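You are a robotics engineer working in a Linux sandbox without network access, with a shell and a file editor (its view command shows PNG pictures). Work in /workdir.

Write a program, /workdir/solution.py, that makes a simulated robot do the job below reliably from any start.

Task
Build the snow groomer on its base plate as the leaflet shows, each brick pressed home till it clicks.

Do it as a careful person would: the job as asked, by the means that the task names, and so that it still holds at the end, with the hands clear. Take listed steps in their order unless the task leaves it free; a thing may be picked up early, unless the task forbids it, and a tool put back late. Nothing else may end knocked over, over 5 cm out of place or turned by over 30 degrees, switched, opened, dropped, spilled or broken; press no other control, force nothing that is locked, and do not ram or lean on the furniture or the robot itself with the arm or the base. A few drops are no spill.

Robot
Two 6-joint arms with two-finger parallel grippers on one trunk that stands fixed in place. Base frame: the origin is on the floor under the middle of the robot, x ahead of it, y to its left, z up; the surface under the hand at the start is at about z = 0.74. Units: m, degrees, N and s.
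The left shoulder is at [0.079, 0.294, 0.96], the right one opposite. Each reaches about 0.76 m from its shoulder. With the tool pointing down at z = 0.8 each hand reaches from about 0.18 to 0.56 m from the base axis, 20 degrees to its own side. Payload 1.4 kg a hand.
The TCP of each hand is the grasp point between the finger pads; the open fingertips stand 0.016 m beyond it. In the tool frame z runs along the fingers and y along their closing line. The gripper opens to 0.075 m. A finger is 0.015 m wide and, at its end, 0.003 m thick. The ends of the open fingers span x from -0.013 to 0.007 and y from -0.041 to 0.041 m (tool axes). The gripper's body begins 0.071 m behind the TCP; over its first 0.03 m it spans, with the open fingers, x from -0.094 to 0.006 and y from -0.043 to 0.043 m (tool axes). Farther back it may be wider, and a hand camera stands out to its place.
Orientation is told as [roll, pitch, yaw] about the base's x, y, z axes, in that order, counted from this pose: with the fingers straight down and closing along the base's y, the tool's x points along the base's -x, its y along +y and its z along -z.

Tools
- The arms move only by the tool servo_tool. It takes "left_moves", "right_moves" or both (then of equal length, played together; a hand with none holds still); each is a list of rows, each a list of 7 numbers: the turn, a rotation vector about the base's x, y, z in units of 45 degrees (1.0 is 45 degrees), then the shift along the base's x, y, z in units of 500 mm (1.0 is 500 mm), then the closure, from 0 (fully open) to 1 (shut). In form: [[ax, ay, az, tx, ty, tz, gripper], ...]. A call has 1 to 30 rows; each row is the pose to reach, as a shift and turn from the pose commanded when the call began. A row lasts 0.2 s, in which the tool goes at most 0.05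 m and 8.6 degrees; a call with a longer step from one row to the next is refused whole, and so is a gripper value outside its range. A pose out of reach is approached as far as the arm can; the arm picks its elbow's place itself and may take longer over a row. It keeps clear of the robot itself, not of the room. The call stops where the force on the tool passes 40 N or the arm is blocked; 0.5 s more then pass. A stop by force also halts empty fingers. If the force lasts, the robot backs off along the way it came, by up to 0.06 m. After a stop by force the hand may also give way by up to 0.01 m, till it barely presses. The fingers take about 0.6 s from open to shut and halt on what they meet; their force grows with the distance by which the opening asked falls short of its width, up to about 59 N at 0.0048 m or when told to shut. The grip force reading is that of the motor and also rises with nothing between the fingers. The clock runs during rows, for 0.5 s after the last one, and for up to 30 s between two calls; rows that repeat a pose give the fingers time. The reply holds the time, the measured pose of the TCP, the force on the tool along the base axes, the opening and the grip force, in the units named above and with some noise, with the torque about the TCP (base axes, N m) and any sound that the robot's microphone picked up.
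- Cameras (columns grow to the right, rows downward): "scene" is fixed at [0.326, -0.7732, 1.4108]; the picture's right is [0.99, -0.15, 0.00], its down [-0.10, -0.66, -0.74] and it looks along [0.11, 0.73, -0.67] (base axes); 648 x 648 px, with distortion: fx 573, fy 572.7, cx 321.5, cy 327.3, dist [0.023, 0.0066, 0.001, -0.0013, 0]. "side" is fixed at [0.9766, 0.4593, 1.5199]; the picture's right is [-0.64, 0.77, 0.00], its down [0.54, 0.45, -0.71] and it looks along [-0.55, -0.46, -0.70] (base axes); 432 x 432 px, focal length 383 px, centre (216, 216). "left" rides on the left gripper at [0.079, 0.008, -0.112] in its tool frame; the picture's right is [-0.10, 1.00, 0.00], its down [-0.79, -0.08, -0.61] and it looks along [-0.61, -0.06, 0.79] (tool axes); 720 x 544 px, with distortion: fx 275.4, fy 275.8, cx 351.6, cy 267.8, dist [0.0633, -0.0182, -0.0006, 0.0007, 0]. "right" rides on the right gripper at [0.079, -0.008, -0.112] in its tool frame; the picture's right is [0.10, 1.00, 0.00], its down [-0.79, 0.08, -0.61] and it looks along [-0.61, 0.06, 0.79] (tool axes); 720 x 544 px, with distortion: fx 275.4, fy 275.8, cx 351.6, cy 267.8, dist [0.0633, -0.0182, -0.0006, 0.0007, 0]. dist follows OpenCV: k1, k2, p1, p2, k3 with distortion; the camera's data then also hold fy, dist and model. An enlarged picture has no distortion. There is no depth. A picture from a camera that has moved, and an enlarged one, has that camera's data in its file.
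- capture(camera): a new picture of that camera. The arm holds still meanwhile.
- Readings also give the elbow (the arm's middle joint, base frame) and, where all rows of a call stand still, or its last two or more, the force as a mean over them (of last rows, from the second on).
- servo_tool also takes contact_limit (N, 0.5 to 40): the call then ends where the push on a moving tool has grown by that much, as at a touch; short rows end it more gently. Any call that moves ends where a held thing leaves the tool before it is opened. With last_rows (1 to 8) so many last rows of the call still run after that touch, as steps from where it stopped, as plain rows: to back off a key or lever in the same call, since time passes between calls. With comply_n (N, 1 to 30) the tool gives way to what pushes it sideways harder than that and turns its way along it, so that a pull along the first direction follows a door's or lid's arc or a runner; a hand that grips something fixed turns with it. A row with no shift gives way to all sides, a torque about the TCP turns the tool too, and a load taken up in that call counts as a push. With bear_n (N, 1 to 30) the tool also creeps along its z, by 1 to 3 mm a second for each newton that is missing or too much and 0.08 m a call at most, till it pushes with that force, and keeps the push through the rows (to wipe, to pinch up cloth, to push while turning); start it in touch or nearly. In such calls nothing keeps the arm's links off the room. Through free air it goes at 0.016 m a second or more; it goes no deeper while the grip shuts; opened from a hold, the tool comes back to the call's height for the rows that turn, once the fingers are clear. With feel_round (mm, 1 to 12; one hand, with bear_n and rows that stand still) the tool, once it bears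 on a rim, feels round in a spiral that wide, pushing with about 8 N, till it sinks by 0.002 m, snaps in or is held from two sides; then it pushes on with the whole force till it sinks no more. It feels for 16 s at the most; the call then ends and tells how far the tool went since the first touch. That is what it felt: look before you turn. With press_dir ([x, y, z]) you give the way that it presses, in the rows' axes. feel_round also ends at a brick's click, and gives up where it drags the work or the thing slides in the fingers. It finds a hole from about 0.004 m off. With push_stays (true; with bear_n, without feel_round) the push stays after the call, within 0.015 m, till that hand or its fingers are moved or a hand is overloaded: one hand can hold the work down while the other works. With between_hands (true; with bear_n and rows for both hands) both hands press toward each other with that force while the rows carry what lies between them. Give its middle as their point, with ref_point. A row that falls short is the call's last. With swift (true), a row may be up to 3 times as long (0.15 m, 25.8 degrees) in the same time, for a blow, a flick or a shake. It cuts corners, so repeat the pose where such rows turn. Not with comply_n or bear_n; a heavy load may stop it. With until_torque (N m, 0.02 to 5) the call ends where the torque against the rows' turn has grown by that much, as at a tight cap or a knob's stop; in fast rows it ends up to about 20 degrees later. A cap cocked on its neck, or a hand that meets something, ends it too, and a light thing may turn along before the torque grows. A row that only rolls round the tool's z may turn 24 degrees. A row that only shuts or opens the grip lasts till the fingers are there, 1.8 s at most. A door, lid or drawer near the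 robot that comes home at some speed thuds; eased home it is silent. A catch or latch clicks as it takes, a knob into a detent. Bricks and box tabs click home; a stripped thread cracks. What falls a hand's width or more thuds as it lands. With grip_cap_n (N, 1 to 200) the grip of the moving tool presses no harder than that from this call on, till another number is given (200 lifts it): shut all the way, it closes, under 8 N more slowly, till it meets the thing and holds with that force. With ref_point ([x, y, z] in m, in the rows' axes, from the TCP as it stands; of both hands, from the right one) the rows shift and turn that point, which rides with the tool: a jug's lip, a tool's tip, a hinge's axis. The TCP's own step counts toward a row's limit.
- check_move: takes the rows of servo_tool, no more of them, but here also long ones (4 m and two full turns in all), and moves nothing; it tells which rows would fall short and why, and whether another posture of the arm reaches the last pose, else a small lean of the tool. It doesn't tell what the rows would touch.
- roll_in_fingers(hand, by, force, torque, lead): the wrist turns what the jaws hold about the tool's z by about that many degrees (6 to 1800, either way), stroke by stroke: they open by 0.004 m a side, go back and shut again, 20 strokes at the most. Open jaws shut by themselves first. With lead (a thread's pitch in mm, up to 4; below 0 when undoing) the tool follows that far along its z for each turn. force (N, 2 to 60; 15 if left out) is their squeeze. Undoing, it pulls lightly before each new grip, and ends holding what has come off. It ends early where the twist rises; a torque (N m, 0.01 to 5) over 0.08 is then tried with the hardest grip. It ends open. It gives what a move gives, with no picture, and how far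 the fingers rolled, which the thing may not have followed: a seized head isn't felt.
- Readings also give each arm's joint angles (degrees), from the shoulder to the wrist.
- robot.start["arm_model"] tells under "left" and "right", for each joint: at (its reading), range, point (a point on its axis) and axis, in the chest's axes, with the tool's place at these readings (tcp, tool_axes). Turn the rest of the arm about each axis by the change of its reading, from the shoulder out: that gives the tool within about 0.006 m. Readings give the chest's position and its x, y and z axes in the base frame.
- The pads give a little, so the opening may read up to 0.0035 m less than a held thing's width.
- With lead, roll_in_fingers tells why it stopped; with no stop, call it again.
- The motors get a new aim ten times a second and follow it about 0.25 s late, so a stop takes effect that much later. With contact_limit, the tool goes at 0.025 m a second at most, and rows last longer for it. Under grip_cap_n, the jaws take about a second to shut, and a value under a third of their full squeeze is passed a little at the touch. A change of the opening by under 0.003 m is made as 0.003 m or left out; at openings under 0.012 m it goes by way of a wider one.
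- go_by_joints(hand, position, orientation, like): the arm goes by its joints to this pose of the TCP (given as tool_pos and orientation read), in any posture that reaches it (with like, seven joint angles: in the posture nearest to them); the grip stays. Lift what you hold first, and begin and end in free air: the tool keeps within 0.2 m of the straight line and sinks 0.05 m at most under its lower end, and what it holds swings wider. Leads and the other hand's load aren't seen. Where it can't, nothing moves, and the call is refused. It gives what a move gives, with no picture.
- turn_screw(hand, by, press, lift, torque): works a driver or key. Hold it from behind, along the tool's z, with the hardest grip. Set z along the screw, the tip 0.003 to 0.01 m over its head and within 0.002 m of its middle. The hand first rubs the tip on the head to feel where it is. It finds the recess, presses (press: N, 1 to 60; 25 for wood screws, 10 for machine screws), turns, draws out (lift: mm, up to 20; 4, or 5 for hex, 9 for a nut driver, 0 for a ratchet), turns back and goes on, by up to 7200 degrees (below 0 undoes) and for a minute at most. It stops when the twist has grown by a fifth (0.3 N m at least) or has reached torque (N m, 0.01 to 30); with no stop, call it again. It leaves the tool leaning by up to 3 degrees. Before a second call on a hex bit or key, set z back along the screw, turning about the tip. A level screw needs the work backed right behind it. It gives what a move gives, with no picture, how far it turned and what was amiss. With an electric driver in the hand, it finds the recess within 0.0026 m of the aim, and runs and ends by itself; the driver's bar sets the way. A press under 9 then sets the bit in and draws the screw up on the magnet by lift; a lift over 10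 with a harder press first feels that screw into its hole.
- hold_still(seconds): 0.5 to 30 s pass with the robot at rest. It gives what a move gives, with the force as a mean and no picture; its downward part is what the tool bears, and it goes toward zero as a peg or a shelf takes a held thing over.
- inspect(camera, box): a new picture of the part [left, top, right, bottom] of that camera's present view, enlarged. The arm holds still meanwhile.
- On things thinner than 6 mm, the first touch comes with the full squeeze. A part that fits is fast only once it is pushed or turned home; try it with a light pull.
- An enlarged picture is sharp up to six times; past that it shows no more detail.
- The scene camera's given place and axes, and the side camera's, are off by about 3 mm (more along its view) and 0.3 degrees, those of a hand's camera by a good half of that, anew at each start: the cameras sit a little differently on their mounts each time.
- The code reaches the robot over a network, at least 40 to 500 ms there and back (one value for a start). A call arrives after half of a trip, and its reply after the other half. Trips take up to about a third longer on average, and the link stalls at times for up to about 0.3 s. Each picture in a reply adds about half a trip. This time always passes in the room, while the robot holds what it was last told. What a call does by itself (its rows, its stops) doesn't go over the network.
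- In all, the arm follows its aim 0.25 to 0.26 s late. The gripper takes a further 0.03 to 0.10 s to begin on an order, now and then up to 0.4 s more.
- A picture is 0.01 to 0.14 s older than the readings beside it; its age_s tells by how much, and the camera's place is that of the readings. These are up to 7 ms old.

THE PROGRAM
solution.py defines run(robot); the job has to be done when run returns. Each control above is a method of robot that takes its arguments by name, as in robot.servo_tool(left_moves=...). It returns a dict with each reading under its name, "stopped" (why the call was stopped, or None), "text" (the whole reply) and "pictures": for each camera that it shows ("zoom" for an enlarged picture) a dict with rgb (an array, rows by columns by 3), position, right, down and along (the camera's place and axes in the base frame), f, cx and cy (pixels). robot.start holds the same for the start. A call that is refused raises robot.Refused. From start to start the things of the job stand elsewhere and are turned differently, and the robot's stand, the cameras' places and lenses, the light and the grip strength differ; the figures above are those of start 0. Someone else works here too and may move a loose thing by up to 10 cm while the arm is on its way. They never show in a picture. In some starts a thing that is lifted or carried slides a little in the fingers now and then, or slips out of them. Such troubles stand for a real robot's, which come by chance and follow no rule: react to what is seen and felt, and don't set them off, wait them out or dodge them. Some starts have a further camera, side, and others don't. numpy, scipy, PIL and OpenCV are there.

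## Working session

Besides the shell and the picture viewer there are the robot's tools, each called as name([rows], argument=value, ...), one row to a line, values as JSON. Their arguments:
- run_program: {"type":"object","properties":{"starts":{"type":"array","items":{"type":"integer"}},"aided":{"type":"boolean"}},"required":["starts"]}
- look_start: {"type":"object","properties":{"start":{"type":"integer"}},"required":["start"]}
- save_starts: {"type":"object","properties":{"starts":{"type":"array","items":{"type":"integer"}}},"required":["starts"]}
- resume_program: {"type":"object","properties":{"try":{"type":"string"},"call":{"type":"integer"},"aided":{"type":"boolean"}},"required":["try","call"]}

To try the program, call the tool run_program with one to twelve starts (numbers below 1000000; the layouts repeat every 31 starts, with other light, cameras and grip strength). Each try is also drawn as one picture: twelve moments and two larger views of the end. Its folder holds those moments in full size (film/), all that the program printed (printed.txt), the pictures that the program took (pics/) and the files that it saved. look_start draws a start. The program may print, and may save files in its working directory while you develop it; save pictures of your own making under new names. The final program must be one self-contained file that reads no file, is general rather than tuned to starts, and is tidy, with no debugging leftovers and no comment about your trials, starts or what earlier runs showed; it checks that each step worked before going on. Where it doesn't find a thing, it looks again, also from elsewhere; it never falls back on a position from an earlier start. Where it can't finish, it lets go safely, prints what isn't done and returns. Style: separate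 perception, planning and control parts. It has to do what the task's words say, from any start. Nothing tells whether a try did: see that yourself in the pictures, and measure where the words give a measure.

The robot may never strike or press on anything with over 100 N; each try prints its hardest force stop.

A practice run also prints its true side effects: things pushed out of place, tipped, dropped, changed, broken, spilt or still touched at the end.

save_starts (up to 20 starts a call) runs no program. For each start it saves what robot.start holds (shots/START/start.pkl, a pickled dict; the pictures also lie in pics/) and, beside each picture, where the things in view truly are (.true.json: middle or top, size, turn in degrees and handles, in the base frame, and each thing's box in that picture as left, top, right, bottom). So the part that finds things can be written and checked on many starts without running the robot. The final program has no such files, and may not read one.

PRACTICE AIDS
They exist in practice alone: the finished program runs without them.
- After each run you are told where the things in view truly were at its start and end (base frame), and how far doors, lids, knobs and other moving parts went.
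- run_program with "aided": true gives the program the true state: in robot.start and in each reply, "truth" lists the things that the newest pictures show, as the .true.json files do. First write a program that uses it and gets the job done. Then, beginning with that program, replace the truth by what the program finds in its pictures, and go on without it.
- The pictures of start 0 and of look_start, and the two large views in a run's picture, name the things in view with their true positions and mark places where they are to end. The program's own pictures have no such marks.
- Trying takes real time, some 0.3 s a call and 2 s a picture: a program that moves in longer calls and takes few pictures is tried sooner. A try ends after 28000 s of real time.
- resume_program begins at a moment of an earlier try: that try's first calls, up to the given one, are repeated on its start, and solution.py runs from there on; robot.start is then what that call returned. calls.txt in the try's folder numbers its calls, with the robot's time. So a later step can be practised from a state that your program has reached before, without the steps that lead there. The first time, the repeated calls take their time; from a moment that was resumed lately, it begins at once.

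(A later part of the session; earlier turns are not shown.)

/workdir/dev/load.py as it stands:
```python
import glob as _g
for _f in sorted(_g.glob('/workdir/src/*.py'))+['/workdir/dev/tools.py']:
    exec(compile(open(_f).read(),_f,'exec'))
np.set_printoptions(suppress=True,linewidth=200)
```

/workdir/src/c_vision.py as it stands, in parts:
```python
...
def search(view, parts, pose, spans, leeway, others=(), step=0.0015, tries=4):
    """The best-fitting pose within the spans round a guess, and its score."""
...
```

```bash
cd /workdir; cat src/i_work.py
```

```text
# ======================================================================================
# Control: taking, setting down and pressing home
# ======================================================================================

FIRM, HARD = (18, 30), (36, 46)     # steps of a push, N; the robot's own limit cuts the last one short


@dataclass
class Load:
    brick: Brick
    grasp: Grasp
    held: np.ndarray        # the brick's pose in the tool's frame
    score: float = 1.0
    seen: bool = True


class Hand(Arm):
    """An arm with its skills. Each looks before it acts, checks the outcome and raises Mishap if that is wrong."""

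    def __init__(self, link, name, world):
        super().__init__(link, name)
        self.world, self.load, self.parked = world, None, False

    def hold(self, load):
        self.load, self.world.in_hand = load, load and load.brick

    def mounted(self, view):
        view = super().mounted(view)
        if self.load:
            view.hand_mask |= covered(view, [(self.load.brick.shape, view.tool @ self.load.held)], 0.003)
        return view

    # ---- getting about

    def checked(self, reply):
        if self.load and ("left the tool" in reply["text"] or self.opening < self.load.grasp.width - 0.006):
            brick = self.load.brick
            brick.pose = self.pose @ self.load.held
            self.world.dropped.append(brick)
            self.hold(None)
            raise Mishap(f"the {brick.shape} slipped out of the {self}")
        return reply

    def go(self, goal, over=0.012):
        """Goes up, across and down to the goal, clear of all known things."""
        points = hand_points(0.03, OPEN)
        if self.load:
            points = np.r_[points, apply(self.load.held, footing(self.load.brick.shape))]
        self.parked = False
        poses = route(self.model, self.pose, goal, points, self.world, over)
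        if self.checked(self.move(*poses, row_shift=0.026 if self.load else self.ROW_SHIFT))["stopped"]:
            raise Mishap(f"the {self} was stopped on its way")

    def park(self):
        if not self.parked:
            self.go(stance(self.model, 25 * np.sign(self.model.base[1]), 0.24, 0.26, 15), 0.04)
            self.parked = True

    def rise(self, height):
        """Goes straight up. What is left of a push takes up part of the way, so it goes on till it is there."""
        goal = within_reach(self.model, raised(self.pose, height))
        for _ in range(5):
            self.checked(self.move(goal, row_shift=0.015))
            if (goal - self.pose)[2, 3] < 0.003:
                break

    def ease(self, point):
        """Takes a push through that point off, down to a light touch."""
        for _ in range(4):
            self.checked(self.press(max(2.5, self.force[2] - 24), point))
            if self.force[2] < 5.5:
                break

    def lower(self, goal, short):
        """Goes down to the goal gently; tells whether something held it up by more than `short`."""
        for limit in (10, 18):
            if not self.checked(self.move(goal, row_shift=0.005, contact_limit=limit))["stopped"] or self.force[2] > 6:
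                break
        return (self.pose - goal)[2, 3] > short

    # ---- taking

    def aim(self, pose, grasp, locate):
        """Hovers over a thing till a look confirms where it is; returns its pose as this hand sees it."""
        over = 0.016 if grasp.touch else 0.028
        self.set_opening(grasp.opening)
        self.go(raised(pose @ grasp.approach, over + 0.008))
        for span in (0.016, 0.005, 0.004):
            pose = locate(pose, span)
            if reach_margin(self.model, pose @ grasp.approach) < 0.5:
                raise OutOfReach(f"the {self} doesn't reach far enough")
            hover = raised(pose @ grasp.approach, over)
            if span < 0.01 and np.linalg.norm((hover - self.pose)[:2, 3]) < 0.003:
                break
            self.move(hover)
        return pose

    def straddle(self, pose, grasp, locate):
        """Sets the fingertips down on the face beside two rows of studs; returns the thing's pose then."""
        target = pose @ grasp.approach
        self.move(raised(target, -0.0025), row_shift=0.005)
        for _ in range(6):
            pose = locate(pose, 0.004)
            target = pose @ grasp.approach
            miss = (self.pose - target)[:3, 3]
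            if miss[2] < 0.0012 and abs(miss @ target[:3, 1]) < 0.0022 and np.linalg.norm(miss[:2]) < 0.003:
                return pose
            target = shifted(target, miss * [0.3, 0.3, 0])
            self.move(raised(self.pose, 0.01), raised(target, 0.01), raised(target, -0.0025), row_shift=0.005)
        self.rise(0.03)
        raise Mishap(f"the {self} doesn't get its fingertips down beside the studs")

    def take(self, pose, grasp, locate):
        """Shuts the fingers on a thing that `locate` finds near this pose; returns its pose in the tool's frame."""
        pose = self.aim(pose, grasp, locate)
        if grasp.touch:
            pose = self.straddle(pose, grasp, locate)
        elif self.lower(pose @ grasp.approach, 0.0045):
            self.rise(0.03)
            raise Mishap(f"the {self} touched something on its way down")
        self.grip(0)
        width = self.opening
        if not -0.0042 < width - grasp.width < 0.002:
            self.grip(grasp.opening)
            self.rise(0.035)
            raise Mishap(f"the {self} shut at {width * 1000:.0f} mm instead of {grasp.width * 1000:.0f} mm")
        held = inv(self.pose) @ pose @ grasp.approach @ inv(grasp.pose)
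        held[1, 3] = inv(grasp.pose)[1, 3]
        return held

    def locate_brick(self, brick, pose, span):
        """Looks for a loose brick within `span` of this pose; returns its pose as this hand sees it."""
        world, shape = self.world, brick.shape
        view = self.look(apply(pose, shape.outline * (1 + (span + 0.004) / shape.half.min() * np.r_[1, 1, 0])), 150)
        pose, score = fit_near(view, shape, pose, span, world.things(brick))
        if score < 0.45:
            world.loose.remove(brick)
            raise Mishap(f"the {shape} isn't where it was")
        world.place(brick, pose)
        return pose

    def pick(self, brick, grasp):
        held = self.take(brick.pose, grasp, functools.partial(self.locate_brick, brick))
        self.world.loose.remove(brick)
        self.hold(Load(brick, grasp, held))
        self.rise(0.03)
        self.measure_load()

    def measure_load(self):
        """Measures how the brick sits in the fingers. Only a close view tells its distance well."""
        load = self.load
        view = self.look(apply(self.pose @ load.held, load.brick.shape.outline * 1.3))
        held, score = fit_held(view, load.brick.shape, load.held, load.score)
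        load.seen = score > 0.35
        if load.seen:
            load.held, load.score = held, score

    def look_at_load(self, more):
        """A view of the brick in the fingers and of further points; it is measured anew if it has slid."""
        load = self.load
        view = self.look(np.r_[apply(self.pose @ load.held, load.brick.shape.outline * 1.3), more], 150)
        if not (load.seen and sits_as_before(view, load.brick.shape, load.held)):
            self.measure_load()
        return view

    # ---- setting down

    def let_go(self, opening):
        """Opens while it still pushes lightly, so that the fingers don't prise up what they held."""
        self.hold(None)
        self.grip(opening)
        if self.opening < opening - 0.002:
            self.grip(self.opening)         # fingers that strain against studs would lift the plate
        self.rise(0.042)

    def put_down(self):
        load = self.load
        self.checked(self.bear(4, 7))
        self.world.place(load.brick, self.pose @ load.held)
        self.world.loose.append(load.brick)
        self.let_go(load.grasp.opening)

    def put(self, goal):
        self.go(raised(goal, 0.03) @ inv(self.load.held))
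        self.measure_load()
        if self.lower(goal @ inv(self.load.held), 0.01):
            self.rise(0.03)
            raise Mishap(f"something is in the way of the {self.load.brick.shape}")
        self.put_down()

    # ---- the plate

    def locate_plate(self, guesses, span, view=None, others=()):
        world = self.world
        view = view or self.look(apply(guesses[0], BASE_PLATE.corners * 1.2), 300)
        pose, score = fit_model(view, world.model(), guesses, [*others, *world.bricks()], span)
        world.plate_lost = score < (0.5 if span > 0.004 else 0.35)
        if world.plate_lost:
            raise Mishap("the base plate isn't where it was")
        world.plate = world.level(pose)
        return pose

    def track_plate(self, pose, span):
        return self.locate_plate([pose], 0.6 * span)

    def drag(self, grasp, goal):
        """Slides the plate over the mat by two rows of its studs."""
        world = self.world
        held = self.take(world.plate, grasp, self.track_plate)
        slack = inv(world.plate) @ self.pose @ held
        reply = self.move(*(plate_path(world.plate, goal, 9)[1:] @ slack @ inv(held)), row_shift=0.012)
        world.plate = world.level(self.pose @ held)
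        self.ease(self.pose[:3, 3])
        self.let_go(grasp.opening)
        self.locate_plate([world.plate], 0.008)
        if reply["stopped"]:
            raise Mishap("the base plate didn't slide all the way")

    # ---- the model

    @property
    def unclicked(self):
        return len(self.world.built) - self.link.bricks_home

    def tamp(self, poke):
        """Presses on the model with the shut fingertips, harder and harder, till no click is missing."""
        target = self.aim(self.world.plate, poke, self.track_plate) @ poke.pose
        self.move(raised(target, -STUD_HEIGHT - 0.003), row_shift=0.005)
        tips = apply(self.pose, PAD)
        spot = tips[tips[:, 2] < tips[:, 2].min() + 0.002].mean(0)
        for force in FIRM + HARD:
            if self.unclicked > 0 and gap(self.pose, target)[0] < 0.018:
                self.press(force, spot)
        self.ease(spot)
        self.rise(0.04)

    def check_seat(self, seat):
        """Looks at the model. A brick that hasn't clicked and plainly isn't in its seat counts as loose again."""
        world = self.world
        view = self.look(apply(world.plate, BASE_PLATE.corners * 1.2), 300)
        plate = self.locate_plate([world.plate], 0.009, view)
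        others = [(shape, plate @ pose) for shape, pose in world.model(seat)] + world.bricks()
        pose = elsewhere(view, seat.shape, plate @ seat.pose, others)
        if pose is not None:
            world.built.remove(seat)
            world.dropped.append(Brick(seat.shape, pose))
            raise Mishap(f"the {seat.shape} isn't in its seat")


class Insertion:
    """Brings the brick in a hand over its place, lines it up by sight and presses it onto the studs."""

    HOVER = STUD_HEIGHT + 0.003
    NEAR, WIDE = 0.003, 0.009       # how far from where it is thought to be the plate is looked for
    TRIES = 8

    def __init__(self, hand, seat, place):
        self.hand, self.world, self.seat, self.place = hand, hand.world, seat, place
        self.load, self.plate = hand.load, hand.world.plate
        self.touching = False

    @property
    def clicked(self):
        return self.hand.unclicked < 0

    @property
    def brick(self):
        return self.hand.pose @ self.load.held

    def tool_for(self, shift):
        """The tool's pose with the brick shifted so from its place, in the plate's axes."""
        return self.plate @ shifted(self.place, shift) @ inv(self.load.held)

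    def measure(self, span=NEAR, along=False):
        """Looks at brick and plate in one picture; returns the brick's pose from its place.

        With `along`, the plate may have gone along with the brick."""
        reach, rim = (0.045, BASE_PLATE.half) if span == self.NEAR else (0.11, BASE_PLATE.half + 0.02)
        around = (self.place[:2, 3] + box_points((-reach, -reach), (reach, reach))).clip(-rim, rim)
        view = self.hand.look_at_load(apply(self.plate, np.c_[around, [THIN] * len(around)]))
        if not self.load.seen:
            raise Mishap(f"the {self.seat.shape} doesn't show in the {self.hand} as it should")
        brick, guesses = view.tool @ self.load.held, [self.plate]
        if self.touching and along:     # the arm bends under a push, so the brick tells the plate's height
            guesses = [raised(self.plate, (inv(self.plate @ self.place) @ brick)[2, 3] - STUD_HEIGHT)]
        if along:
            guesses.append(raised(brick, -0.001) @ inv(self.place))
        self.plate = self.hand.locate_plate(guesses, span, view, [(self.seat.shape, brick)])
        return inv(self.plate @ self.place) @ brick

    def measure_anew(self):
        self.measure(self.WIDE, along=True)
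        return self.measure()

    def offset(self, error):
        """How far sideways this pose takes the brick's worst socket from its stud."""
        sockets = self.seat.shape.studs * [1, 1, 0]
        return np.linalg.norm((apply(error, sockets) - sockets)[:, :2], axis=1).max()

    def on_studs(self, error):
        return error[2, 3] < 0.0025 and self.offset(error) < 0.0009 or error[2, 3] < 0.0034 and self.offset(error) < 0.0006

    def finger_room(self, opening):
        return spare_room(built_before(self.seat), self.place @ inv(self.load.held), self.load.grasp, opening).min()

    def way_in(self):
        """The shift at which the brick is over its neighbours and clear of their walls."""
        blocks, foot = built_before(self.seat), apply(raised(self.place, self.HOVER), footing(self.seat.shape))
        asides = sorted(box_points((-0.003, -0.003), (0.003, 0.003), 0.0029), key=np.linalg.norm)
        aside = max(asides, key=lambda a: min(blocks.room(foot + np.r_[a, 0]).min().round(4), 0.0028))
        return np.r_[aside, self.HOVER + max(blocks.lift(foot, 0.012), 0)]

    def approach(self):
        hand, shift = self.hand, self.way_in()
        hand.go(self.tool_for(shift + UP * 0.013))
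        self.measure(self.WIDE)
        if self.finger_room(self.load.grasp.release) < -0.0015:
            raise Mishap(f"the {self.seat.shape} sits in the fingers so that they would meet the model")
        for _ in range(3):
            if shift[2] > self.HOVER + 0.004:
                hand.checked(hand.move(self.tool_for(shift + UP * 0.004), row_shift=0.006))
                self.measure()
            if not hand.lower(self.tool_for(np.r_[shift[:2], self.HOVER]), 0.0045):
                return
            hand.rise(0.014)
            self.measure(self.WIDE)
        hand.rise(0.03)
        raise Mishap(f"the {self.seat.shape} touches something on its way in")

    def line_up(self, error):
        """Brings the brick about over its studs. The joints stick, so a small miss is only partly made up for."""
        hand = self.hand
        for _ in range(6):
            askew = self.offset(frame(rotation=error[:3, :3])) > 0.0004 or tilt_of(error) > np.radians(1.2)
            if self.offset(error) < 0.0011 and not askew:
                break
            goal = self.tool_for(UP * np.clip(error[2, 3], self.HOVER - 0.001, self.HOVER + 0.002))
            if hand.model.margin(goal) < 0:
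                raise OutOfReach(f"the {hand} doesn't reach the place of the {self.seat.shape}")
            hand.checked(hand.move(between(hand.pose, goal, 0.75), row_shift=0.006))
            error = self.measure()
        return error

    def land(self, error):
        self.touching = True
        self.hand.checked(self.hand.move(raised(self.hand.pose, -error[2, 3]), row_shift=0.004))

    def push(self, forces):
        for force in forces:
            if not self.clicked:
                self.hand.checked(self.hand.press(force, self.brick[:3, 3]))

    def press_in(self):
        """Presses the brick down where it is; tells whether it went onto its studs."""
        self.push(FIRM)
        if not self.clicked and not self.on_studs(self.measure(along=True)):
            return False
        self.push(HARD)
        return True

    def feel_in(self):
        """Feels round for the studs; tells whether the brick went onto them."""
        self.push([9])
        self.hand.checked(self.hand.bear(15, 5, feel_round=8))
        return self.clicked or self.offset(self.measure_anew()) < 0.0015 and self.press_in()

    def lift(self):
        """Lifts the brick off the studs' tops and returns its pose from its place."""
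        self.hand.ease(self.brick[:3, 3])
        self.hand.rise(0.007)
        self.touching, self.plate = False, self.world.plate
        return self.measure_anew()

    def engage(self):
        """Gets the brick's sockets onto the studs and pushes it down; tells whether that worked."""
        error = self.measure()
        for _ in range(self.TRIES):
            self.land(self.line_up(error))
            if self.press_in() or self.feel_in():
                return True
            error = self.lift()
            if error[2, 3] < 0.0035 and self.offset(error) < 0.002:     # it holds after all, and has lifted the plate
                self.land(raised(error, 0.008))
                self.push(FIRM + HARD)
                return True
        return False

    def run(self):
        hand, grasp = self.hand, self.load.grasp
        self.approach()
        try:
            engaged = self.engage()
        except Mishap:
            if not (hand.load and self.touching):
                raise
            engaged = True      # it may hold on the studs, and lifting it would lift the plate
            self.push(FIRM)
        if not engaged:
            hand.rise(0.04)
            raise Mishap(f"the {self.seat.shape} doesn't go onto its studs")
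        hand.ease(self.brick[:3, 3])
        self.world.plate = self.world.level(self.brick @ inv(self.place))
        hand.let_go(grasp.opening if self.finger_room(grasp.opening) > 0 else grasp.release)
        self.world.built.append(self.seat)
        hand.locate_plate([self.world.plate], 0.009)
```

```bash
cd /workdir; cat dev/show.sh dev/trace.py dev/pics.py dev/moves.py dev/logs.py dev/stats.py; ls runs | tail -15; df -h /workdir | tail -1; free -m
```

```text
#!/bin/bash
# usage: show.sh RUN_START [from [to]]  -- compact trace
f=$(ls -d /workdir/runs/$1*)/trace.txt
awk -F'[][]' -v a=${2:-0} -v b=${3:-99999} '$2+0>=a && $2+0<=b' $f | grep -v "${SKIP:-held 0.[6-9]\|model 0.[6-9]\|near 0.[6-9]}" | sed "s/  */ /g; s/~ {.bear_n[^}]*}/~/; s/it sank and bears again, or is held from two sides/SANK/; s/ T -\?[0-9][^d]*dt/ dt/; s/the \(left\|right\) tool went since the first touch/went/; s/ | off/ off/; s/ sc / s /" | cut -c1-${W:-130}


# ---- dev-only tracing (appended to the solution in practice builds)
import pickle, time, traceback, resource
TRACE = open('trace.txt', 'w') if __name__ != 'offline' else None
LOG = []
def say(*a):
    print('[%d]' % (len(LOG) - 1), *a, file=TRACE, flush=True)
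def fmt(T, n=1): return ' '.join('%.*f' % (n, x) for x in np.r_[T[:3, 3] * 1e3, np.degrees(rotvec(T))])
def tilt_name(g): return '%d/%d%s%s' % (round(np.degrees(np.arcsin(np.clip(-g.pose[2, 0], -1, 1)))), round(g.width * 1e3), 't' * g.touch, 'k' * (not np.allclose(g.pose, g.approach)))
def wrap_method(cls, name, before=None, after=None):
    old = getattr(cls, name) if cls else globals()[name]
    def new(*a, **k):
        if before: before(*a, **k)
        r = old(*a, **k)
        if after: after(r, *a, **k)
        return r
    if cls: setattr(cls, name, new)
    else: globals()[name] = new
def _strip(r): return {k: ({c: {x: y for x, y in p.items() if x != 'rgb'} for c, p in v.items()} if k == 'pictures' else v) for k, v in r.items()}
def _logged(r, self, name, **a):
    LOG.append((name, a, _strip(r)))
    if len(LOG) % 100 == 0: pickle.dump(LOG, open('log.pkl', 'wb'))
    extra = [x[:110] for x in r['text'].split('\n') if not x.startswith(('left_', 'right_', 'chest', 'time_s', 'right joints', 'left joints', 'taken', 'stops so far', 'stopped in')) and 'has an f, cx' not in x]
    if extra or r['stopped']: say('      ~', {k: v for k, v in a.items() if 'moves' not in k and k != 'press_dir'}, (r['stopped'] or '').split('hand): ')[-1].split('; the comm')[0].replace('the force on the tool changed by as much as was asked', 'contact'), *extra)
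wrap_method(Link, '__init__', after=lambda r, self, robot: LOG.append(('start', {}, _strip(robot.start))))
wrap_method(Link, 'call', after=_logged)
wrap_method(Job, 'carry_out', before=lambda self, s: say('STEP', 'drag' if s.brick is None else ('BUILD ' if s.seat else 'relay ') + s.brick.shape.name, [h.name for h in self.hands if h.model is s.hold.arm][0], tilt_name(s.hold.grasp), 'cost %.1f' % s.cost, 'from', np.round((s.brick.pose if s.brick else self.world.plate)[:2, 3], 3), 'to', np.round(s.goal[:2, 3], 3), 't=%.0f' % self.hands[0].link.readings['time_s']))
wrap_method(None, 'fit_near', after=lambda r, view, shape, pose, span, others: say('   near %.2f' % r[1], fmt(inv(pose) @ r[0])))
wrap_method(None, 'fit_held', after=lambda r, view, shape, held, sure: say('   held %.2f' % r[1], fmt(inv(held) @ r[0])))
_sc = [0]
wrap_method(None, 'fit_model', after=lambda r, view, parts, poses, others=(), span=.006: (_sc.__setitem__(0, r[1]), (span > .004 or r[1] < .6) and say('   model %.2f' % r[1], fmt(inv(poses[0]) @ r[0]))))
wrap_method(Insertion, 'measure', after=lambda r, self, span=0, along=0: say('   E' + 'w' * (span > .004), fmt(r), '| off %.2f' % (1e3 * self.offset(r)), 'sc %.2f %.2f' % (self.load.score, _sc[0]), 'F', *self.hand.force))
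wrap_method(Arm, 'bear', after=lambda r, self, force, rows, **k: k and say('   feel', 'F', *self.force, 'dt %.1f' % (r['time_s'] - [x[2]['time_s'] for x in LOG[:-1] if 'time_s' in x[2]][-1])))
wrap_method(Arm, 'press', after=lambda r, self, force, point: say('   press %.0f' % force, 'F', *self.force, 'T', *self.reading('wrist_torque')))
wrap_method(Hand, 'take', after=lambda r, self, pose, grasp, locate: say('   shut %.1f' % (self.opening * 1e3), fmt(inv(grasp.pose) @ inv(r))))
wrap_method(Hand, 'tamp', before=lambda self, poke: say('TAMP', self.name, (poke.pose[:3, 3] * 1e3).round(), tilt_name(poke)), after=lambda r, self, poke: say('   short', self.unclicked))
wrap_method(None, 'elsewhere', after=lambda r, view, shape, pose, others: say('   seat', shape, r is not None and fmt(inv(pose) @ r)))
wrap_method(None, 'scatter', after=lambda r, *a: say('   scatter %.1f' % (r * 1e3)))
wrap_method(None, 'find_strays', after=lambda r, view, shape, last, world: say('STRAY', shape, [('%.2f' % x.score, fmt(inv(last) @ x.pose), world.bears(shape, x.pose)) for x in r[:4]]))
wrap_method(Job, 'finish', after=lambda r, self: say('FINISH built', len(self.world.built), 'home', self.active.link.bricks_home, 't=%.0f' % self.active.link.readings['time_s'], 'plate', fmt(self.world.plate)))
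wrap_method(Insertion, 'run', after=lambda r, self: say('   DONE short', len(self.world.built) - self.hand.link.bricks_home, 'q', np.degrees(self.hand.q).round()))
wrap_method(World, 'add', after=lambda r, self, finds: say('   found', ', '.join('%s %.2f/%.1f' % (f.shape.name.replace(' brick', ''), f.score, f.shade) for f in finds), '| missing', len(self.missing())))
wrap_method(Job, 'calibrate', after=lambda r, self: [say('CAL', h.name, np.degrees(h.model.values[:9]).round(1).tolist(), (h.model.values[9:] * 1e3).round(1).tolist(), 'tips', h.model.tips is not None, 'table %.4f' % self.world.table) for h in self.hands])
wrap_method(Job, 'compare_shades', after=lambda r, self, views: [say('SHADE', b.shape.colour, b.pose[:2, 3].round(2), '%.2f' % np.median(b.shades), *np.sort(b.shades).round(1)) for b in self.world.lookalikes()])
wrap_method(Mishap, '__init__', before=lambda self, *a: say('MISHAP', *a))
_run = run
def run(robot):
    t = time.process_time()
    try:
        _run(robot)
    except Exception:
        say(traceback.format_exc()); raise
    finally:
        say('END cpu %.0f' % (time.process_time() - t), 'MB', resource.getrusage(0).ru_maxrss // 1000)
        pickle.dump(LOG, open('log.pkl', 'wb'))
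import sys
exec(open('/workdir/dev/load.py').read()); import pickle; exec(open('/workdir/dev/logs.py').read())
L=load_log(sys.argv[1]); ims=[]
for i in map(int,sys.argv[2:]):
    while not (L[i][0] in('capture','inspect') and L[i][2].get('pictures')): i+=1
    c=list(L[i][2]['pictures'])[0]
    im=cv2.imread(pic_path(L,i,c)); im=cv2.resize(im,(440,332)); cv2.putText(im,str(i),(5,25),0,0.8,(0,255,255),2); ims.append(im)
while len(ims)%3: ims.append(0*ims[0])
cv2.imwrite('/tmp/m.png',np.vstack([np.hstack(ims[i:i+3]) for i in range(0,len(ims),3)]))
exec(open('/workdir/dev/load.py').read()); import pickle; exec(open('/workdir/dev/logs.py').read())
def show(run,a,b):
    L=load_log(run);S=L[0][2];prev={}
    for i,(n,k,r) in enumerate(L):
        if n!='servo_tool': continue
        h='left' if 'left_moves' in k else 'right'
        T=read_pose(r,h);base=np.array([.06,.3 if h=='left' else -.3]);e=unit(np.r_[T[:2,3]-base,0]);t=np.cross(UP,e);B=np.array([e,t,UP])
        row=np.array(k[h+'_moves'][-1]);F=B@r[h+'_contact_force'];M=B@r[h+'_wrist_torque']
        if a<=i<=b and h in prev:
            d=B@(T-prev[h])[:3,3]*1e3;w=np.degrees(B@rotvec(T@inv(prev[h])))
            print(i,'bear%-3s'%k.get('bear_n','') if 'bear_n' in k else 'grip   ' if abs(row[6]-prev[h+'g'])>.01 else '       ','cmd',*('%5.1f'%x for x in B@row[3:6]*500),*('%4.1f'%x for x in B@row[:2+1]*45),'| went',*('%5.1f'%x for x in d),*('%4.1f'%x for x in w),'| F',*('%5.1f'%x for x in F),*('%5.2f'%x for x in M),str(r.get('heard',''))[:20])
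        prev[h]=T;prev[h+'g']=row[6]
import sys
for j in range(1,len(sys.argv),3): show(sys.argv[j],int(sys.argv[j+1]),int(sys.argv[j+2]));print()
# offline helpers (exec after load.py)
import os,json,glob
def load_log(run): 
    run=glob.glob('/workdir/runs/%s*'%run)[0] if not os.path.isdir(run) else run
    L=pickle.load(open(run+'/log.pkl','rb'));load_log.run=run
    return L
def with_pics(L,i):
    r=dict(L[i][2]);r['pictures']={c:dict(p,rgb=cv2.imread(pic_path(L,i,c))[:,:,::-1].copy()) for c,p in r.get('pictures',{}).items()}
    return r
def pic_path(L,i,c='zoom'):
    if i==0: return '%s/pics/000_%s.png'%(load_log.run,c)
    files=sorted((f for f in glob.glob(load_log.run+'/pics/*.png') if '/000_' not in f),key=lambda f:int(os.path.basename(f).split('_')[0]))
    return files[sum(bool(x[2].get('pictures')) for x in L[1:i])]
def read_pose(r,n): return frame(r[n+'_tool_pos'],Rotation.from_euler('xyz',r[n+'_orientation'],degrees=True).as_matrix()@TOOL_DOWN)
class Replay:
    class Refused(Exception): pass
    class End(BaseException): pass
    def __init__(s,run,stop=None):
        s.L=load_log(run);s.i=0;s.start=with_pics(s.L,0);s.stop=stop or len(s.L)-1
    def __getattr__(s,name):
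        def f(**k):
            if s.i>=s.stop: raise s.End()
            s.i+=1
            assert s.L[s.i][0]==name,(s.i,s.L[s.i][0],name)
            return with_pics(s.L,s.i)
        return f
# per-brick summary of insertions: offset before each landing, f = feel, numbers = force asked at the click
import sys,glob,re
tot=[]
for f in sorted(glob.glob('/workdir/runs/%s*/trace.txt'%sys.argv[1])):
    out=[];cur=None;off=None;landed=False;ask=None;pend=''
    for l in open(f):
        if 'STEP' in l or 'FINISH' in l:
            if cur is not None: out.append(cur)
            m=re.search(r'STEP BUILD (\w+) (\S+) (\w+).* (left|right) (\S+)',l);cur=m and '%s%s%s%s%s:'%(m[1][:2],m[2][:3],m[3][0],m[4][0].upper(),m[5].split('/')[0]);landed=False
        if cur is None: continue
        m=re.search(r'\sE(w?) .*off ([\d.]+)',l)
        if m: off=float(m[2])
        if ' ~ ' in l: pend+='*'*l.count('click')+'P'*l.count('pop')+'S'*('passed its limit' in l)
        m=re.search(r'press (\d+) F \S+ \S+ (\S+)',l)
        if m:
            if m[1]=='18' and not landed: cur+=' %.1f'%off;landed=True
            if int(m[1])<4: landed=False
            if pend: cur+='(%s)%s'%(m[1],pend);pend=''
        if ' feel ' in l: cur+='f'+pend;pend=''
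        if 'TAMP' in l: cur+=' T';landed=True
        if 'MISHAP' in l: cur+=' !'
    print(f.split('/')[-2][4:],' | '.join(out))
024_start4
024_start70
024_start86
025_start100
025_start101
025_start102
025_start103
025_start104
025_start105
025_start106
025_start107
025_start108
025_start109
025_start116
025_start117
/dev/vda        252G  4.5G   77G   6% /
               total        used        free      shared  buff/cache   available
Mem:            3984         378        3475          13         363        3606
Swap:              0           0           0
```

```bash
cd /workdir; python3 dev/moves.py 025_start100 380 400; python3 dev/pics.py 025_start100 385 387 388 394 395 396
```

```text
380 grip    cmd   0.0   0.0   0.0  0.0  0.0  0.0 | went  -0.2  -0.0  -0.1 -0.1  0.1  0.2 | F   0.1   0.1   0.6  0.01  0.03 -0.05 
381         cmd  -0.1  -0.0  42.0  0.0  0.0  0.0 | went  -2.3  -0.7  38.1 -0.0  0.4 -0.1 | F   0.6   0.4  -0.8  0.02 -0.03  0.00 
382         cmd   2.1   0.6   3.9  0.0 -0.4  0.1 | went   3.0   1.3   5.9 -0.0 -0.1  0.1 | F  -1.4  -0.0  -0.8  0.03 -0.03  0.01 
384 grip    cmd  -1.6   3.4  -7.3 -7.0 -4.7 -135.1 | went  -2.2   2.9  -7.2 -7.6 -4.3 -134.6 | F   1.5  -0.5   0.6  0.00  0.01  0.02 
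386         cmd   0.2   0.7  -8.4 -0.0 -0.5 -0.7 | went   0.4  -0.7  -6.3 -0.1 -0.7 -0.7 | F  -0.3   0.3   0.2  0.04  0.02  0.01 
388         cmd  -0.3   1.1 -25.4  0.1  0.2  0.0 | went   2.7   2.6 -22.1  0.5 -0.7 -0.1 | F   2.4  -0.9   7.0 -0.09 -0.03  0.06 
389         cmd  -2.2  -6.6  -9.4 -2.3  0.4  0.2 | went  -0.8  -0.2  -2.1 -0.2  0.2  0.1 | F  -0.4  -0.4  18.4 -0.14 -0.08  0.03 
390         cmd  -1.8  -7.4  -9.6 -2.5  0.3  0.1 | went  -3.6  -1.4  -3.9 -0.1  0.6 -0.2 | F   1.1  -0.3  29.2 -0.13 -0.09  0.02 
391         cmd  -2.7  -5.4  -5.6 -1.9  0.5  0.1 | went  -1.3   0.5  -2.9 -0.1  0.5  0.2 | F  -0.4   0.3  33.0 -0.06 -0.19 -0.03 
392         cmd  -3.5  -7.6 -10.1 -2.6  0.5 -0.1 | went   4.6   1.6   7.3  0.6 -1.4 -0.2 | F   2.0  -0.8  17.7 -0.30 -0.10  0.04 
393         cmd   5.2   4.5  12.2  1.6 -1.1  0.1 | went  -0.1   0.7   3.2  0.3  0.3  0.1 | F  -3.3   0.3  -0.2  0.02  0.04 -0.03 
394         cmd  -0.1   0.0  40.0  0.0  0.0  0.0 | went  -1.4  -0.0  37.2 -0.0  0.3  0.0 | F   0.1   0.3  -2.4 -0.02  0.02 -0.03 
395         cmd  10.6  18.4 -10.5 -1.0  0.1  0.1 | went  11.1  18.9  -6.9 -0.4 -0.2  0.4 | F  -3.2  -0.6  -1.5  0.02  0.02  0.03 
397         cmd -153.1 -192.6 245.1 -8.2 -19.2 44.9 | went -152.6 -191.9 244.6 -8.3 -19.0 44.4 | F  -0.3   0.1  -0.8 -0.04 -0.01  0.00 thud
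399         cmd  38.0 -92.9 -58.9 -1.4  6.8 -24.5 | went  37.0 -93.2 -58.6 -1.3  6.8 -24.6 | F  -1.0  -0.2   0.2 -0.04  0.01 -0.03 
400         cmd   1.1 -104.8  59.1  1.7 -6.6 -24.8 | went   0.3 -104.6  59.5  1.4 -6.7 -24.9 | F  -0.4   1.0  -0.2 -0.01 -0.00  0.01 
```

View /tmp/m.png

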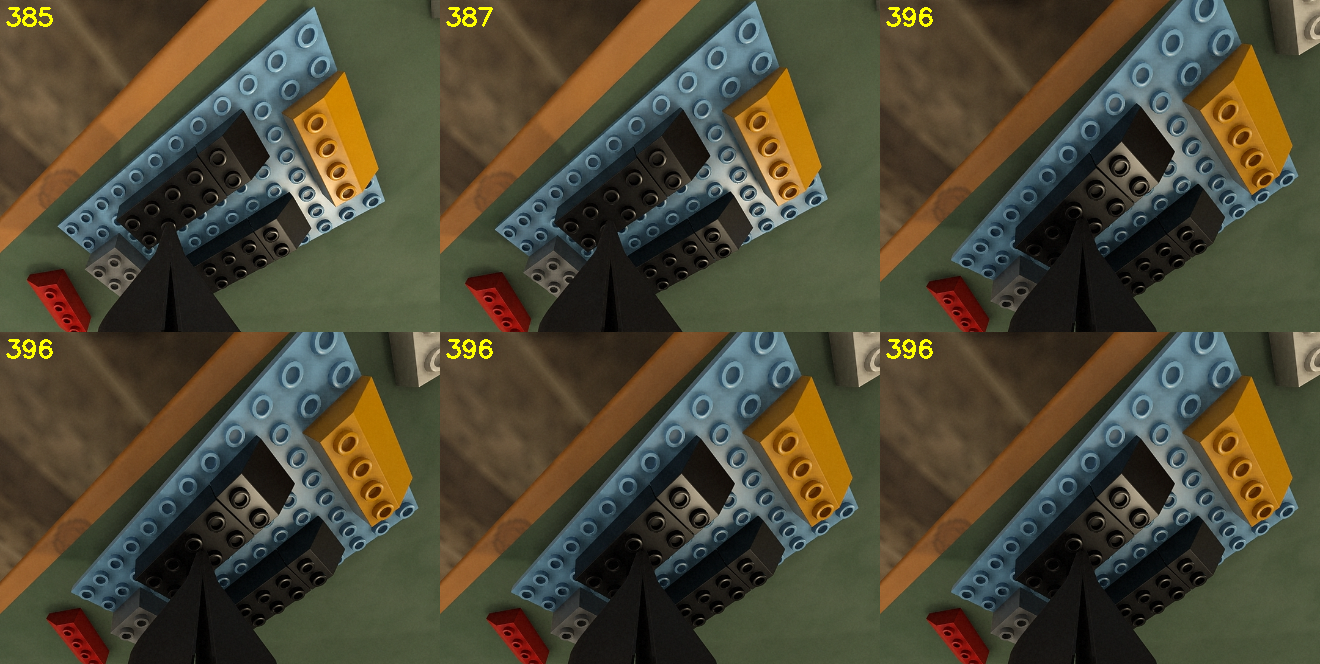

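```bash
cd /workdir; SKIP=zzz dev/show.sh 025_start100 362 398; python3 dev/stats.py 025
```

```text
[363] E 1.0 0.4 6.0 0.0 -0.0 0.0 off 1.13 s 0.67 0.65 F 1.0 0.0 0.6
[365] E 0.9 0.5 5.9 -0.0 -0.0 0.0 off 1.05 s 0.67 0.65 F 1.1 0.0 -0.3
[367] press 18 F 2.0 0.8 18.3 T 0.03 0.26 -0.04
[368] press 30 F 1.7 0.1 28.2 T -0.01 0.21 -0.09
[369] E 0.8 0.4 4.1 0.1 -0.4 0.1 off 0.94 s 0.67 0.66 F 1.7 0.1 28.2
[370] press 9 F 0.5 0.3 8.7 T -0.05 0.01 0.0
[371] ~ went: [-0.0025, 0.0079, -0.0034]
[371] feel F -5.3 -2.9 9.7 dt 17.1
[372] model 0.73 8.2 -1.6 3.8 -0.7 -0.1 -0.7
[372] Ew -0.2 0.1 0.9 -0.4 2.9 -0.1 off 0.22 s 0.67 0.73 F -5.3 -2.9 9.7
[373] E -0.1 0.0 0.7 -0.5 2.9 -0.1 off 0.14 s 0.67 0.62 F -5.3 -2.9 9.7
[374] press 18 F -0.4 0.0 19.7 T 0.08 -0.02 0.01
[375] press 30 F -5.5 -2.7 29.8 T 0.35 -0.66 0.13
[376] E -0.1 0.0 0.5 -0.3 2.7 -0.0 off 0.15 s 0.67 0.62 F -5.5 -2.7 29.8
[377] press 36 F -7.9 -4.6 35.8 T 0.22 -0.56 0.08
[378] ~ {} the force on the tool passed its limit at 43 N (the readings are from after the stop)
[378] press 46 F -1.6 -0.3 11.0 T 0.02 0.13 0.07
[379] press 2 F 3.2 2.2 4.0 T -0.04 0.04 -0.03
[383] model 0.70 2.0 -1.2 0.0 0.3 0.2 0.2
[383] DONE short 1 q [ 30. 47. 76. 61. 91. -61.]
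[383] TAMP right [-16. 32. 46.] 0/0t
[385] model 0.73 -0.1 0.4 -0.3 0.1 -0.0 -0.2
[389] press 18 F -0.2 -0.5 18.4 T -0.09 -0.13 0.03
[390] press 30 F 1.1 0.2 29.2 T -0.08 -0.13 0.02
[391] press 36 F -0.5 0.1 33.0 T 0.02 -0.2 -0.03
[392] ~ {} the force on the tool passed its limit at 48 N (the readings are from after the stop)
[392] press 46 F 2.1 0.1 17.7 T -0.23 -0.21 0.04
[393] press 2 F -3.1 -1.1 -0.2 T 0.0 0.04 -0.03
[394] short 1
[394] TAMP right [ 8. 32. 46.] 0/0t
[396] model 0.07 14.2 -6.5 3.8 -0.9 0.0 -4.1
[396] MISHAP the base plate isn't where it was
[397] ~ {} heard: thud
start100 gr2x4bR0: 0.9(30)* | ye2x4sR10: 0.9(30)* | bl2x2sR10: ! | bl2x2sR10: 1.0f* | bl2x2sR-10: 0.3(36)* | bl2x4bR0: 0.9(30)* | bl2x4bR0: 1.1f(46)S T(46)S T ! T ! T ! T ! T ! T ! T ! T ! T ! T ! T ! T ! T ! T ! T ! T !
start101 gr2x4bR20: 0.5(30)* | ye2x4sR-10: 0.9(18)* | bl2x2sR0: 2.4f(46)S T ! | bl2x2sR0: ! | bl2x2sR-10:(2)**P*S(2)P ! !
start102 gr2x4bL20: 0.9f(46)S T(30)* | ye2x4sR10: 1.0f(46)S T(30)* | bl2x2sR0: 0.2(18)* | bl2x2sR-10: 0.7(18)* | bl2x4bR0: 0.4(30)* | bl2x4bR0: 0.2(18)* | ye1x2bR0: 1.0(18)* | ye1x2bR0: 0.9(18)* | re2x6bR0: 1.1f* | re2x6bR0: 0.6(36)* | wh2x4bR0: 0.9(30)* | re2x4pR0: 1.0(9)*f*PPP(46)S T(46)S T(46)S T(46)S T(46)S T(46)S T(46)S T(46)S T(46)S T(46)S T(46)S T(46)S T(46)S T(46)S T(46)S T(46)S T(46)S T(46)S T(46)S | re2x4sR0: 0.1(30)*(46)S | grroubR0: 1.0(18)*(46)S(2)P | orroubR20: 0.8(18)*P*(46)S T(46)S T(18)*(46)S T(46)S T(46)S T(46)S T(46)S T(46)S T(46)S T(46)S T(46)S T(46)S T(46)S T(46)S T(46)S T(46)S T(46)S T(46)S
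start103 
start104 gr2x4bL10: 0.7(30)* | ye2x4sR10: 0.4(30)* | bl2x2sR20: 0.6(18)* | bl2x2sL0: 0.9f* | bl2x4bL0: 0.7(18)* | bl2x4bR30: 0.8(9)*fP(2)* | ye1x2bL0: 1.1f* | ye1x2bL20: 0.5(18)* | re2x6bL10: 0.7(30)* | re2x6bL10: 0.7(30)* | wh2x4bL0: 1.1(36)* | re2x4pL-10: 1.1(36)* | re2x4sL20: 0.9(30)* | grroubL0: 0.8(18)* | orroubL0: 0.4(18)*
start105 gr2x4bR0: 0.7(30)* | ye2x4sR0: 1.6f(46)S T(46)*S | bl2x2sR0: 1.4f* | bl2x2sR0: 1.9f 0.8f 0.6f* | bl2x4bR10: 0.1(30)* | bl2x4bR10: 0.5(30)* | ye1x2bR-10: 0.4(18)* ! !
start106 
start107 gr2x4bL0: 1.0(30)* | ye2x4sR0: ! ! | ye2x4sR-10: 2.0f 1.0f 3.8f 1.2(18)* | bl2x2sR0: 1.0(9)*f*P | bl2x2sR10: 1.7f* | bl2x4bR0: 1.0f(46)S T(2)* | bl2x4bL20: 0.6(30)* | ye1x2bL20: 0.7f 0.8f*
start108 gr2x4bR20: 0.7f(46)S T(30)* | ye2x4sR0: 0.6f(46)S T(46)*S | bl2x2sR0: 0.2(30)* | bl2x2sR0: 0.8(18)* | bl2x4bR0: 0.5f(30)* | bl2x4bR0: 0.7f(18)P(36)*(46)S T(46)S T(46)S T(46)S T(46)S T(46)S T(46)S T(2)* | ye1x2bR0: 0.8f* | ye1x2bR0: 0.8(18)* | re2x6bR0: 1.5f(46)S T(18)* | re2x6bR0: ! | re2x6bR0: ! | re2x6bR10: ! | re2x6bR10: ! | re2x6bL0:
start109 gr2x4bR0: 1.1f(46)*S(2)*P | ye2x4sR0: ! | ye2x4sR10: 1.0(30)* | bl2x2sR0: 0.5f* | bl2x2sR0: 0.9f* | bl2x4bR0: 0.8(30)* | bl2x4bR20: 0.8(36)* | ye1x2bR0: 1.1(18)* | ye1x2bR10: 0.9f 0.1f* | re2x6bR0: 0.6(46)S T(18)* | re2x6bR0: 0.9(30)* | wh2x4bR0: 0.5(30)* | re2x4pR0: 0.5(30)* | re2x4sR20: 0.3(46)*S | grroubR0: 1.1f 0.7f* | orroubR0: 0.7(18)*
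start116 gr2x4bL0: 0.6(30)* | ye2x4sL0: 0.9f* | bl2x2sL0: 0.8f*P(18)* | bl2x2sL0: 0.9ff(46)S T(18)* | bl2x4bL0: 0.4(30)* | bl2x4bL0: 0.7(30)* | ye1x2bL0: 0.6(18)* | ye1x2bL0: 0.9f*(2)P T(2)* | re2x6bL0: 0.9f* | re2x6bL0: 1.0(30)* | wh2x4bL0: 0.2(30)* | re2x4pL0: 0.9f(30)* | re2x4sL0: 0.9f(36)S(46)S T(30)* | grroubL0: 0.9(18)* | orroubL0: 0.6(18)*(2)P T(2)*
start117 gr2x4bL0: 0.9(30)* ! !
```

```bash
cd /workdir; ls -la exp | head -40; ls runs | sed 's/_.*//' | uniq -c | tr '\n' ' '; cat exp/small.py | head -60
```

```text
total 41664
drwxr-xr-x  2 agent agent     4096 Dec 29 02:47 .
drwxr-xr-x 13 agent agent     4096 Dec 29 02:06 ..
-rw-r--r--  1 agent agent     1755 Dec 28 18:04 cal0.py
-rw-r--r--  1 agent agent     3596 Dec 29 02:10 cal2.py
-rw-r--r--  1 agent agent     3599 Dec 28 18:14 common.py
-rw-r--r--  1 agent agent     3065 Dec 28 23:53 comp.py
-rw-r--r--  1 agent agent 28373381 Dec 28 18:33 dimdata.pkl
-rw-r--r--  1 agent agent      999 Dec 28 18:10 e1.py
-rw-r--r--  1 agent agent     1743 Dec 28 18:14 e2.py
-rw-r--r--  1 agent agent     3472 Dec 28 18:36 e3.py
-rw-r--r--  1 agent agent     2062 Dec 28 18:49 e4.py
-rw-r--r--  1 agent agent     2156 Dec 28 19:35 e5.py
-rw-r--r--  1 agent agent     1663 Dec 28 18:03 fing.py
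-rw-r--r--  1 agent agent 14200040 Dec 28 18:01 fit0.pkl
-rw-r--r--  1 agent agent     4436 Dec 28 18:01 fit0.py
-rw-r--r--  1 agent agent     1490 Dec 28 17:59 lib0.py
-rw-r--r--  1 agent agent      464 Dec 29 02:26 small.py
-rw-r--r--  1 agent agent      957 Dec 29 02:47 stretch.py
-rw-r--r--  1 agent agent     1208 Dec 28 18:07 t1.py
-rw-r--r--  1 agent agent      758 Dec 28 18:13 t2.py
-rw-r--r--  1 agent agent     1115 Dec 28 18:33 t3.py
-rw-r--r--  1 agent agent     1550 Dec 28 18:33 t4.py
      1 003       1 004       1 005       1 006       1 007       1 008       1 009       1 010       2 011       2 012       3 013       1 014       3 015       2 016       4 017       6 018       8 019       2 020       6 021      12 022       4 023       4 024      12 025 
LEAFLET_ALL=list(LEAFLET)
def _run(robot):
    job=Job(robot)
    job.prepare()
    LEAFLET[:]=[Seat(2,GREY_ROUND,4,2,0),Seat(2,YELLOW_1X2,7,1.5,0),Seat(2,YELLOW_1X2,7,5.5,0)]
    job.world.missing=lambda: []
    job.planner.clear=lambda brick,keep_out=NO_POINTS,holds=None: job.planner.relay(brick,holds or job.planner.holds(brick),job.planner.seatings(([s for s in LEAFLET if s.shape is brick.shape]+LEAFLET)[0]),keep_out,haste=.3)
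    job.build();job.finish()
```

```bash
cd /workdir; cat > dev/landings.py <<'E'
import sys,glob,re,numpy as np
rows=[]
for f in sorted(sum([glob.glob('/workdir/runs/%s*/trace.txt'%r) for r in sys.argv[1:]],[])):
    last=None;st=None;name=None
    for l in open(f):
        m=re.search(r'STEP BUILD (\w+ \S+ \w+)',l)
        if m: name=m[1];st=None
        m=re.search(r'\sE(w?) (.*?) \| off ([\d.]+)',l)
        if m:
            e=np.array(m[2].split(),float);o=float(m[3])
            if st is None: last=(e,o)
            elif 'after' not in st: st['after']=(e,o)
        if re.search(r'press 18',l) and st is None and last: st=dict(name=name,before=last,res='')
        if st is not None:
            if 'click' in l and not st['res']: st['res']='click'
            if 'press 9 ' in l and not st['res']: st['res']='miss'
            if 'press 36 ' in l and not st['res']: st['res']='in'
            if re.search(r'press 2 ',l) or 'MISHAP' in l: rows.append(st);st=None;last=None
rows.sort(key=lambda r:r['before'][1])
for lo,hi in((0,.3),(.3,.5),(.5,.65),(.65,.8),(.8,.95),(.95,1.15),(1.15,9)):
    R=[r for r in rows if lo<=r['before'][1]<hi];print(lo,hi,len(R),sum(r['res']!='miss' for r in R))
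d=np.array([r['after'][0]-r['before'][0] for r in rows if 'after' in r and r['res']=='miss']);print(len(d),'shift on missed landings: median abs',np.median(abs(d),0).round(2),'p80',np.percentile(abs(d),80,axis=0).round(2))
for r in rows:
    if r['res']=='miss' and r['before'][1]<.85: print(r['name'],r['before'],r.get('after'))
E
python3 dev/landings.py 021 025
```

```text
0 0.3 11 9
0.3 0.5 13 9
0.5 0.65 16 11
0.65 0.8 25 11
0.8 0.95 26 12
0.95 1.15 29 13
1.15 9 15 1
69 shift on missed landings: median abs [0.3 0.4 3.  0.3 0.3 0.2] p80 [0.7  1.34 4.78 0.5  0.44 0.4 ]
yellow 1x2 brick (array([-0.1, -0. ,  8.3, -0.4, -0.2, -0.5]), 0.13) (array([-0.8,  1.6,  3.7, -0.2,  0.3, -0.3]), 1.86)
yellow 1x2 brick (array([ 0. ,  0.1,  9.4, -0. ,  0.1, -0.2]), 0.13) (array([-0.6, -1.3,  3.9, -0.8,  0.1,  0. ]), 1.43)
black 2x2 slope (array([ 0.2,  0.3,  6.5,  0.1, -0.2, -0. ]), 0.36) (array([ 0. , -1. ,  3.2,  0.2, -0.2,  0.3]), 1.05)
red 2x4 slope (array([ 0.2,  0.2,  6.5,  0. ,  0. , -0.1]), 0.38) (array([ 1.1, -1.3,  4.3,  0.1, -0.4,  0.8]), 1.97)
yellow 1x2 brick (array([-0.5,  0. ,  8.8,  0.2,  0.5,  0. ]), 0.48) (array([-0.7,  1.6,  4.9,  0.4, -0.2,  0.2]), 1.78)
black 2x2 slope (array([-0.4, -0.2,  6.7,  0.5,  0. , -0.3]), 0.49) (array([ 0.6, -0.5,  3.4,  0.3, -0.4, -0.2]), 0.76)
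black 2x2 slope (array([-0.5,  0. ,  5.3, -0.1,  0.3, -0. ]), 0.5) (array([-0.7, -0.2,  4. ,  0.4,  0.1,  0.1]), 0.7)
black 2x2 slope (array([-0.2, -0.5,  7.6, -0.4,  0.1, -0.2]), 0.53) (array([-0.3, -1.7,  4.1,  0.3,  0.2, -0.1]), 1.76)
yellow 2x4 slope (array([ 0.3, -0.5,  5.2,  0. , -0.5,  0. ]), 0.55) (array([-0.5, -0.8,  4. ,  0.4,  0.5,  0.1]), 0.96)
black 2x2 slope (array([-0.3,  0.5,  8.8,  0.1,  0.1, -0. ]), 0.6) (array([-0.4,  1.8,  4.1,  0.6,  0. , -0.3]), 1.85)
black 2x4 brick (array([-0.2, -0.5,  7.6,  0.2, -0. , -0.2]), 0.63) (array([-0.3, -0.6,  4. ,  0.6, -0.2, -0.5]), 0.83)
black 2x4 brick (array([ 0.4,  0.3,  8.1,  0. , -0.3, -0.3]), 0.66) (array([ 0.8,  0.3,  3.6,  0.2, -0.4,  0. ]), 0.88)
yellow 1x2 brick (array([ 0.4,  0.5,  6.1,  0. , -0.1, -0.3]), 0.68) (array([-0.9,  0.8,  3.9,  0. , -0.2, -0.2]), 1.22)
grey 2x4 brick (array([ 0.5,  0.3,  6.1,  0.1,  0.2, -0.1]), 0.68) (array([ 1. ,  0.7,  4.1,  0.4, -0.3,  0. ]), 1.27)
grey round brick (array([ 0.6, -0.2,  8.4, -0.1, -0.1, -0.1]), 0.68) (array([ 0.9,  0.1,  3.5, -1.1, -0.1, -0.3]), 0.89)
black 2x4 brick (array([ 0.3, -0.6,  5.3,  0.3, -0.1,  0. ]), 0.71) (array([ 0.5, -1.5,  3.8,  0.1,  0.1, -0.2]), 1.6)
grey round brick (array([ 0.4, -0.6,  8.2, -0.1, -0.2,  0.1]), 0.72) (array([ 0. , -1.9,  4.1,  0.1,  0. ,  0.2]), 1.91)
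yellow 2x4 slope (array([-0.7, -0.1,  7.2,  0.2,  0.1, -0. ]), 0.73) (array([-1. ,  0.4,  4.7,  0.3, -0.3, -0.6]), 1.31)
black 2x2 slope (array([-0.4, -0.6,  8.5, -0.2,  0.4, -0.4]), 0.75) (array([-1.5,  1.7,  3. ,  0.6, -0.2,  0.2]), 2.26)
black 2x2 slope (array([ 0.1, -0.8,  5.7, -0.3, -0.2, -0.4]), 0.75) (array([-0.2, -1.5,  4.1, -0.3, -0.4,  0. ]), 1.53)
yellow 1x2 brick (array([-0.2,  0.7,  9.8, -0. , -0.2, -0.2]), 0.75) (array([-1.2, -0.5,  3.9,  0.2,  0.1, -0.3]), 1.35)
yellow 1x2 brick (array([ 0.7,  0.1,  7.2,  0. , -0. ,  0.2]), 0.76) (array([ 1. ,  0.4,  4. ,  0.3, -0.3,  0.3]), 1.15)
black 2x4 brick (array([-0.5, -0.5,  6.7, -0.1,  0. , -0.2]), 0.77) (array([-1.2, -0.3,  4.2, -0.3, -0.2,  0.1]), 1.27)
yellow 1x2 brick (array([-0.3, -0.7,  6.7, -0.6,  0.5,  0.4]), 0.78) (array([-0.7,  0.8,  2.8,  0.5,  0.1,  0.3]), 1.04)
black 2x2 slope (array([-0.6, -0.4,  6.8,  0.1, -0.3,  0.2]), 0.79) (array([-0.8, -0.5,  3.9,  0. , -0.7,  0.2]), 0.95)
grey round brick (array([-0.1, -0.8,  9.4,  0. ,  0.1,  0.1]), 0.81) (array([ 0.6,  1.2,  4. ,  0.3,  0. , -0.1]), 1.36)
black 2x2 slope (array([-0.7,  0.4,  9.9, -0.2,  0. , -0.2]), 0.82) (array([-1.3,  1.9,  3.1,  0.3, -0.1,  0.8]), 2.27)
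black 2x2 slope (array([-0.8,  0. ,  8.6, -0.1, -0.2, -0. ]), 0.82) (array([-0.4,  2. ,  4.1,  0.6,  0.1, -0.3]), 2.12)
```

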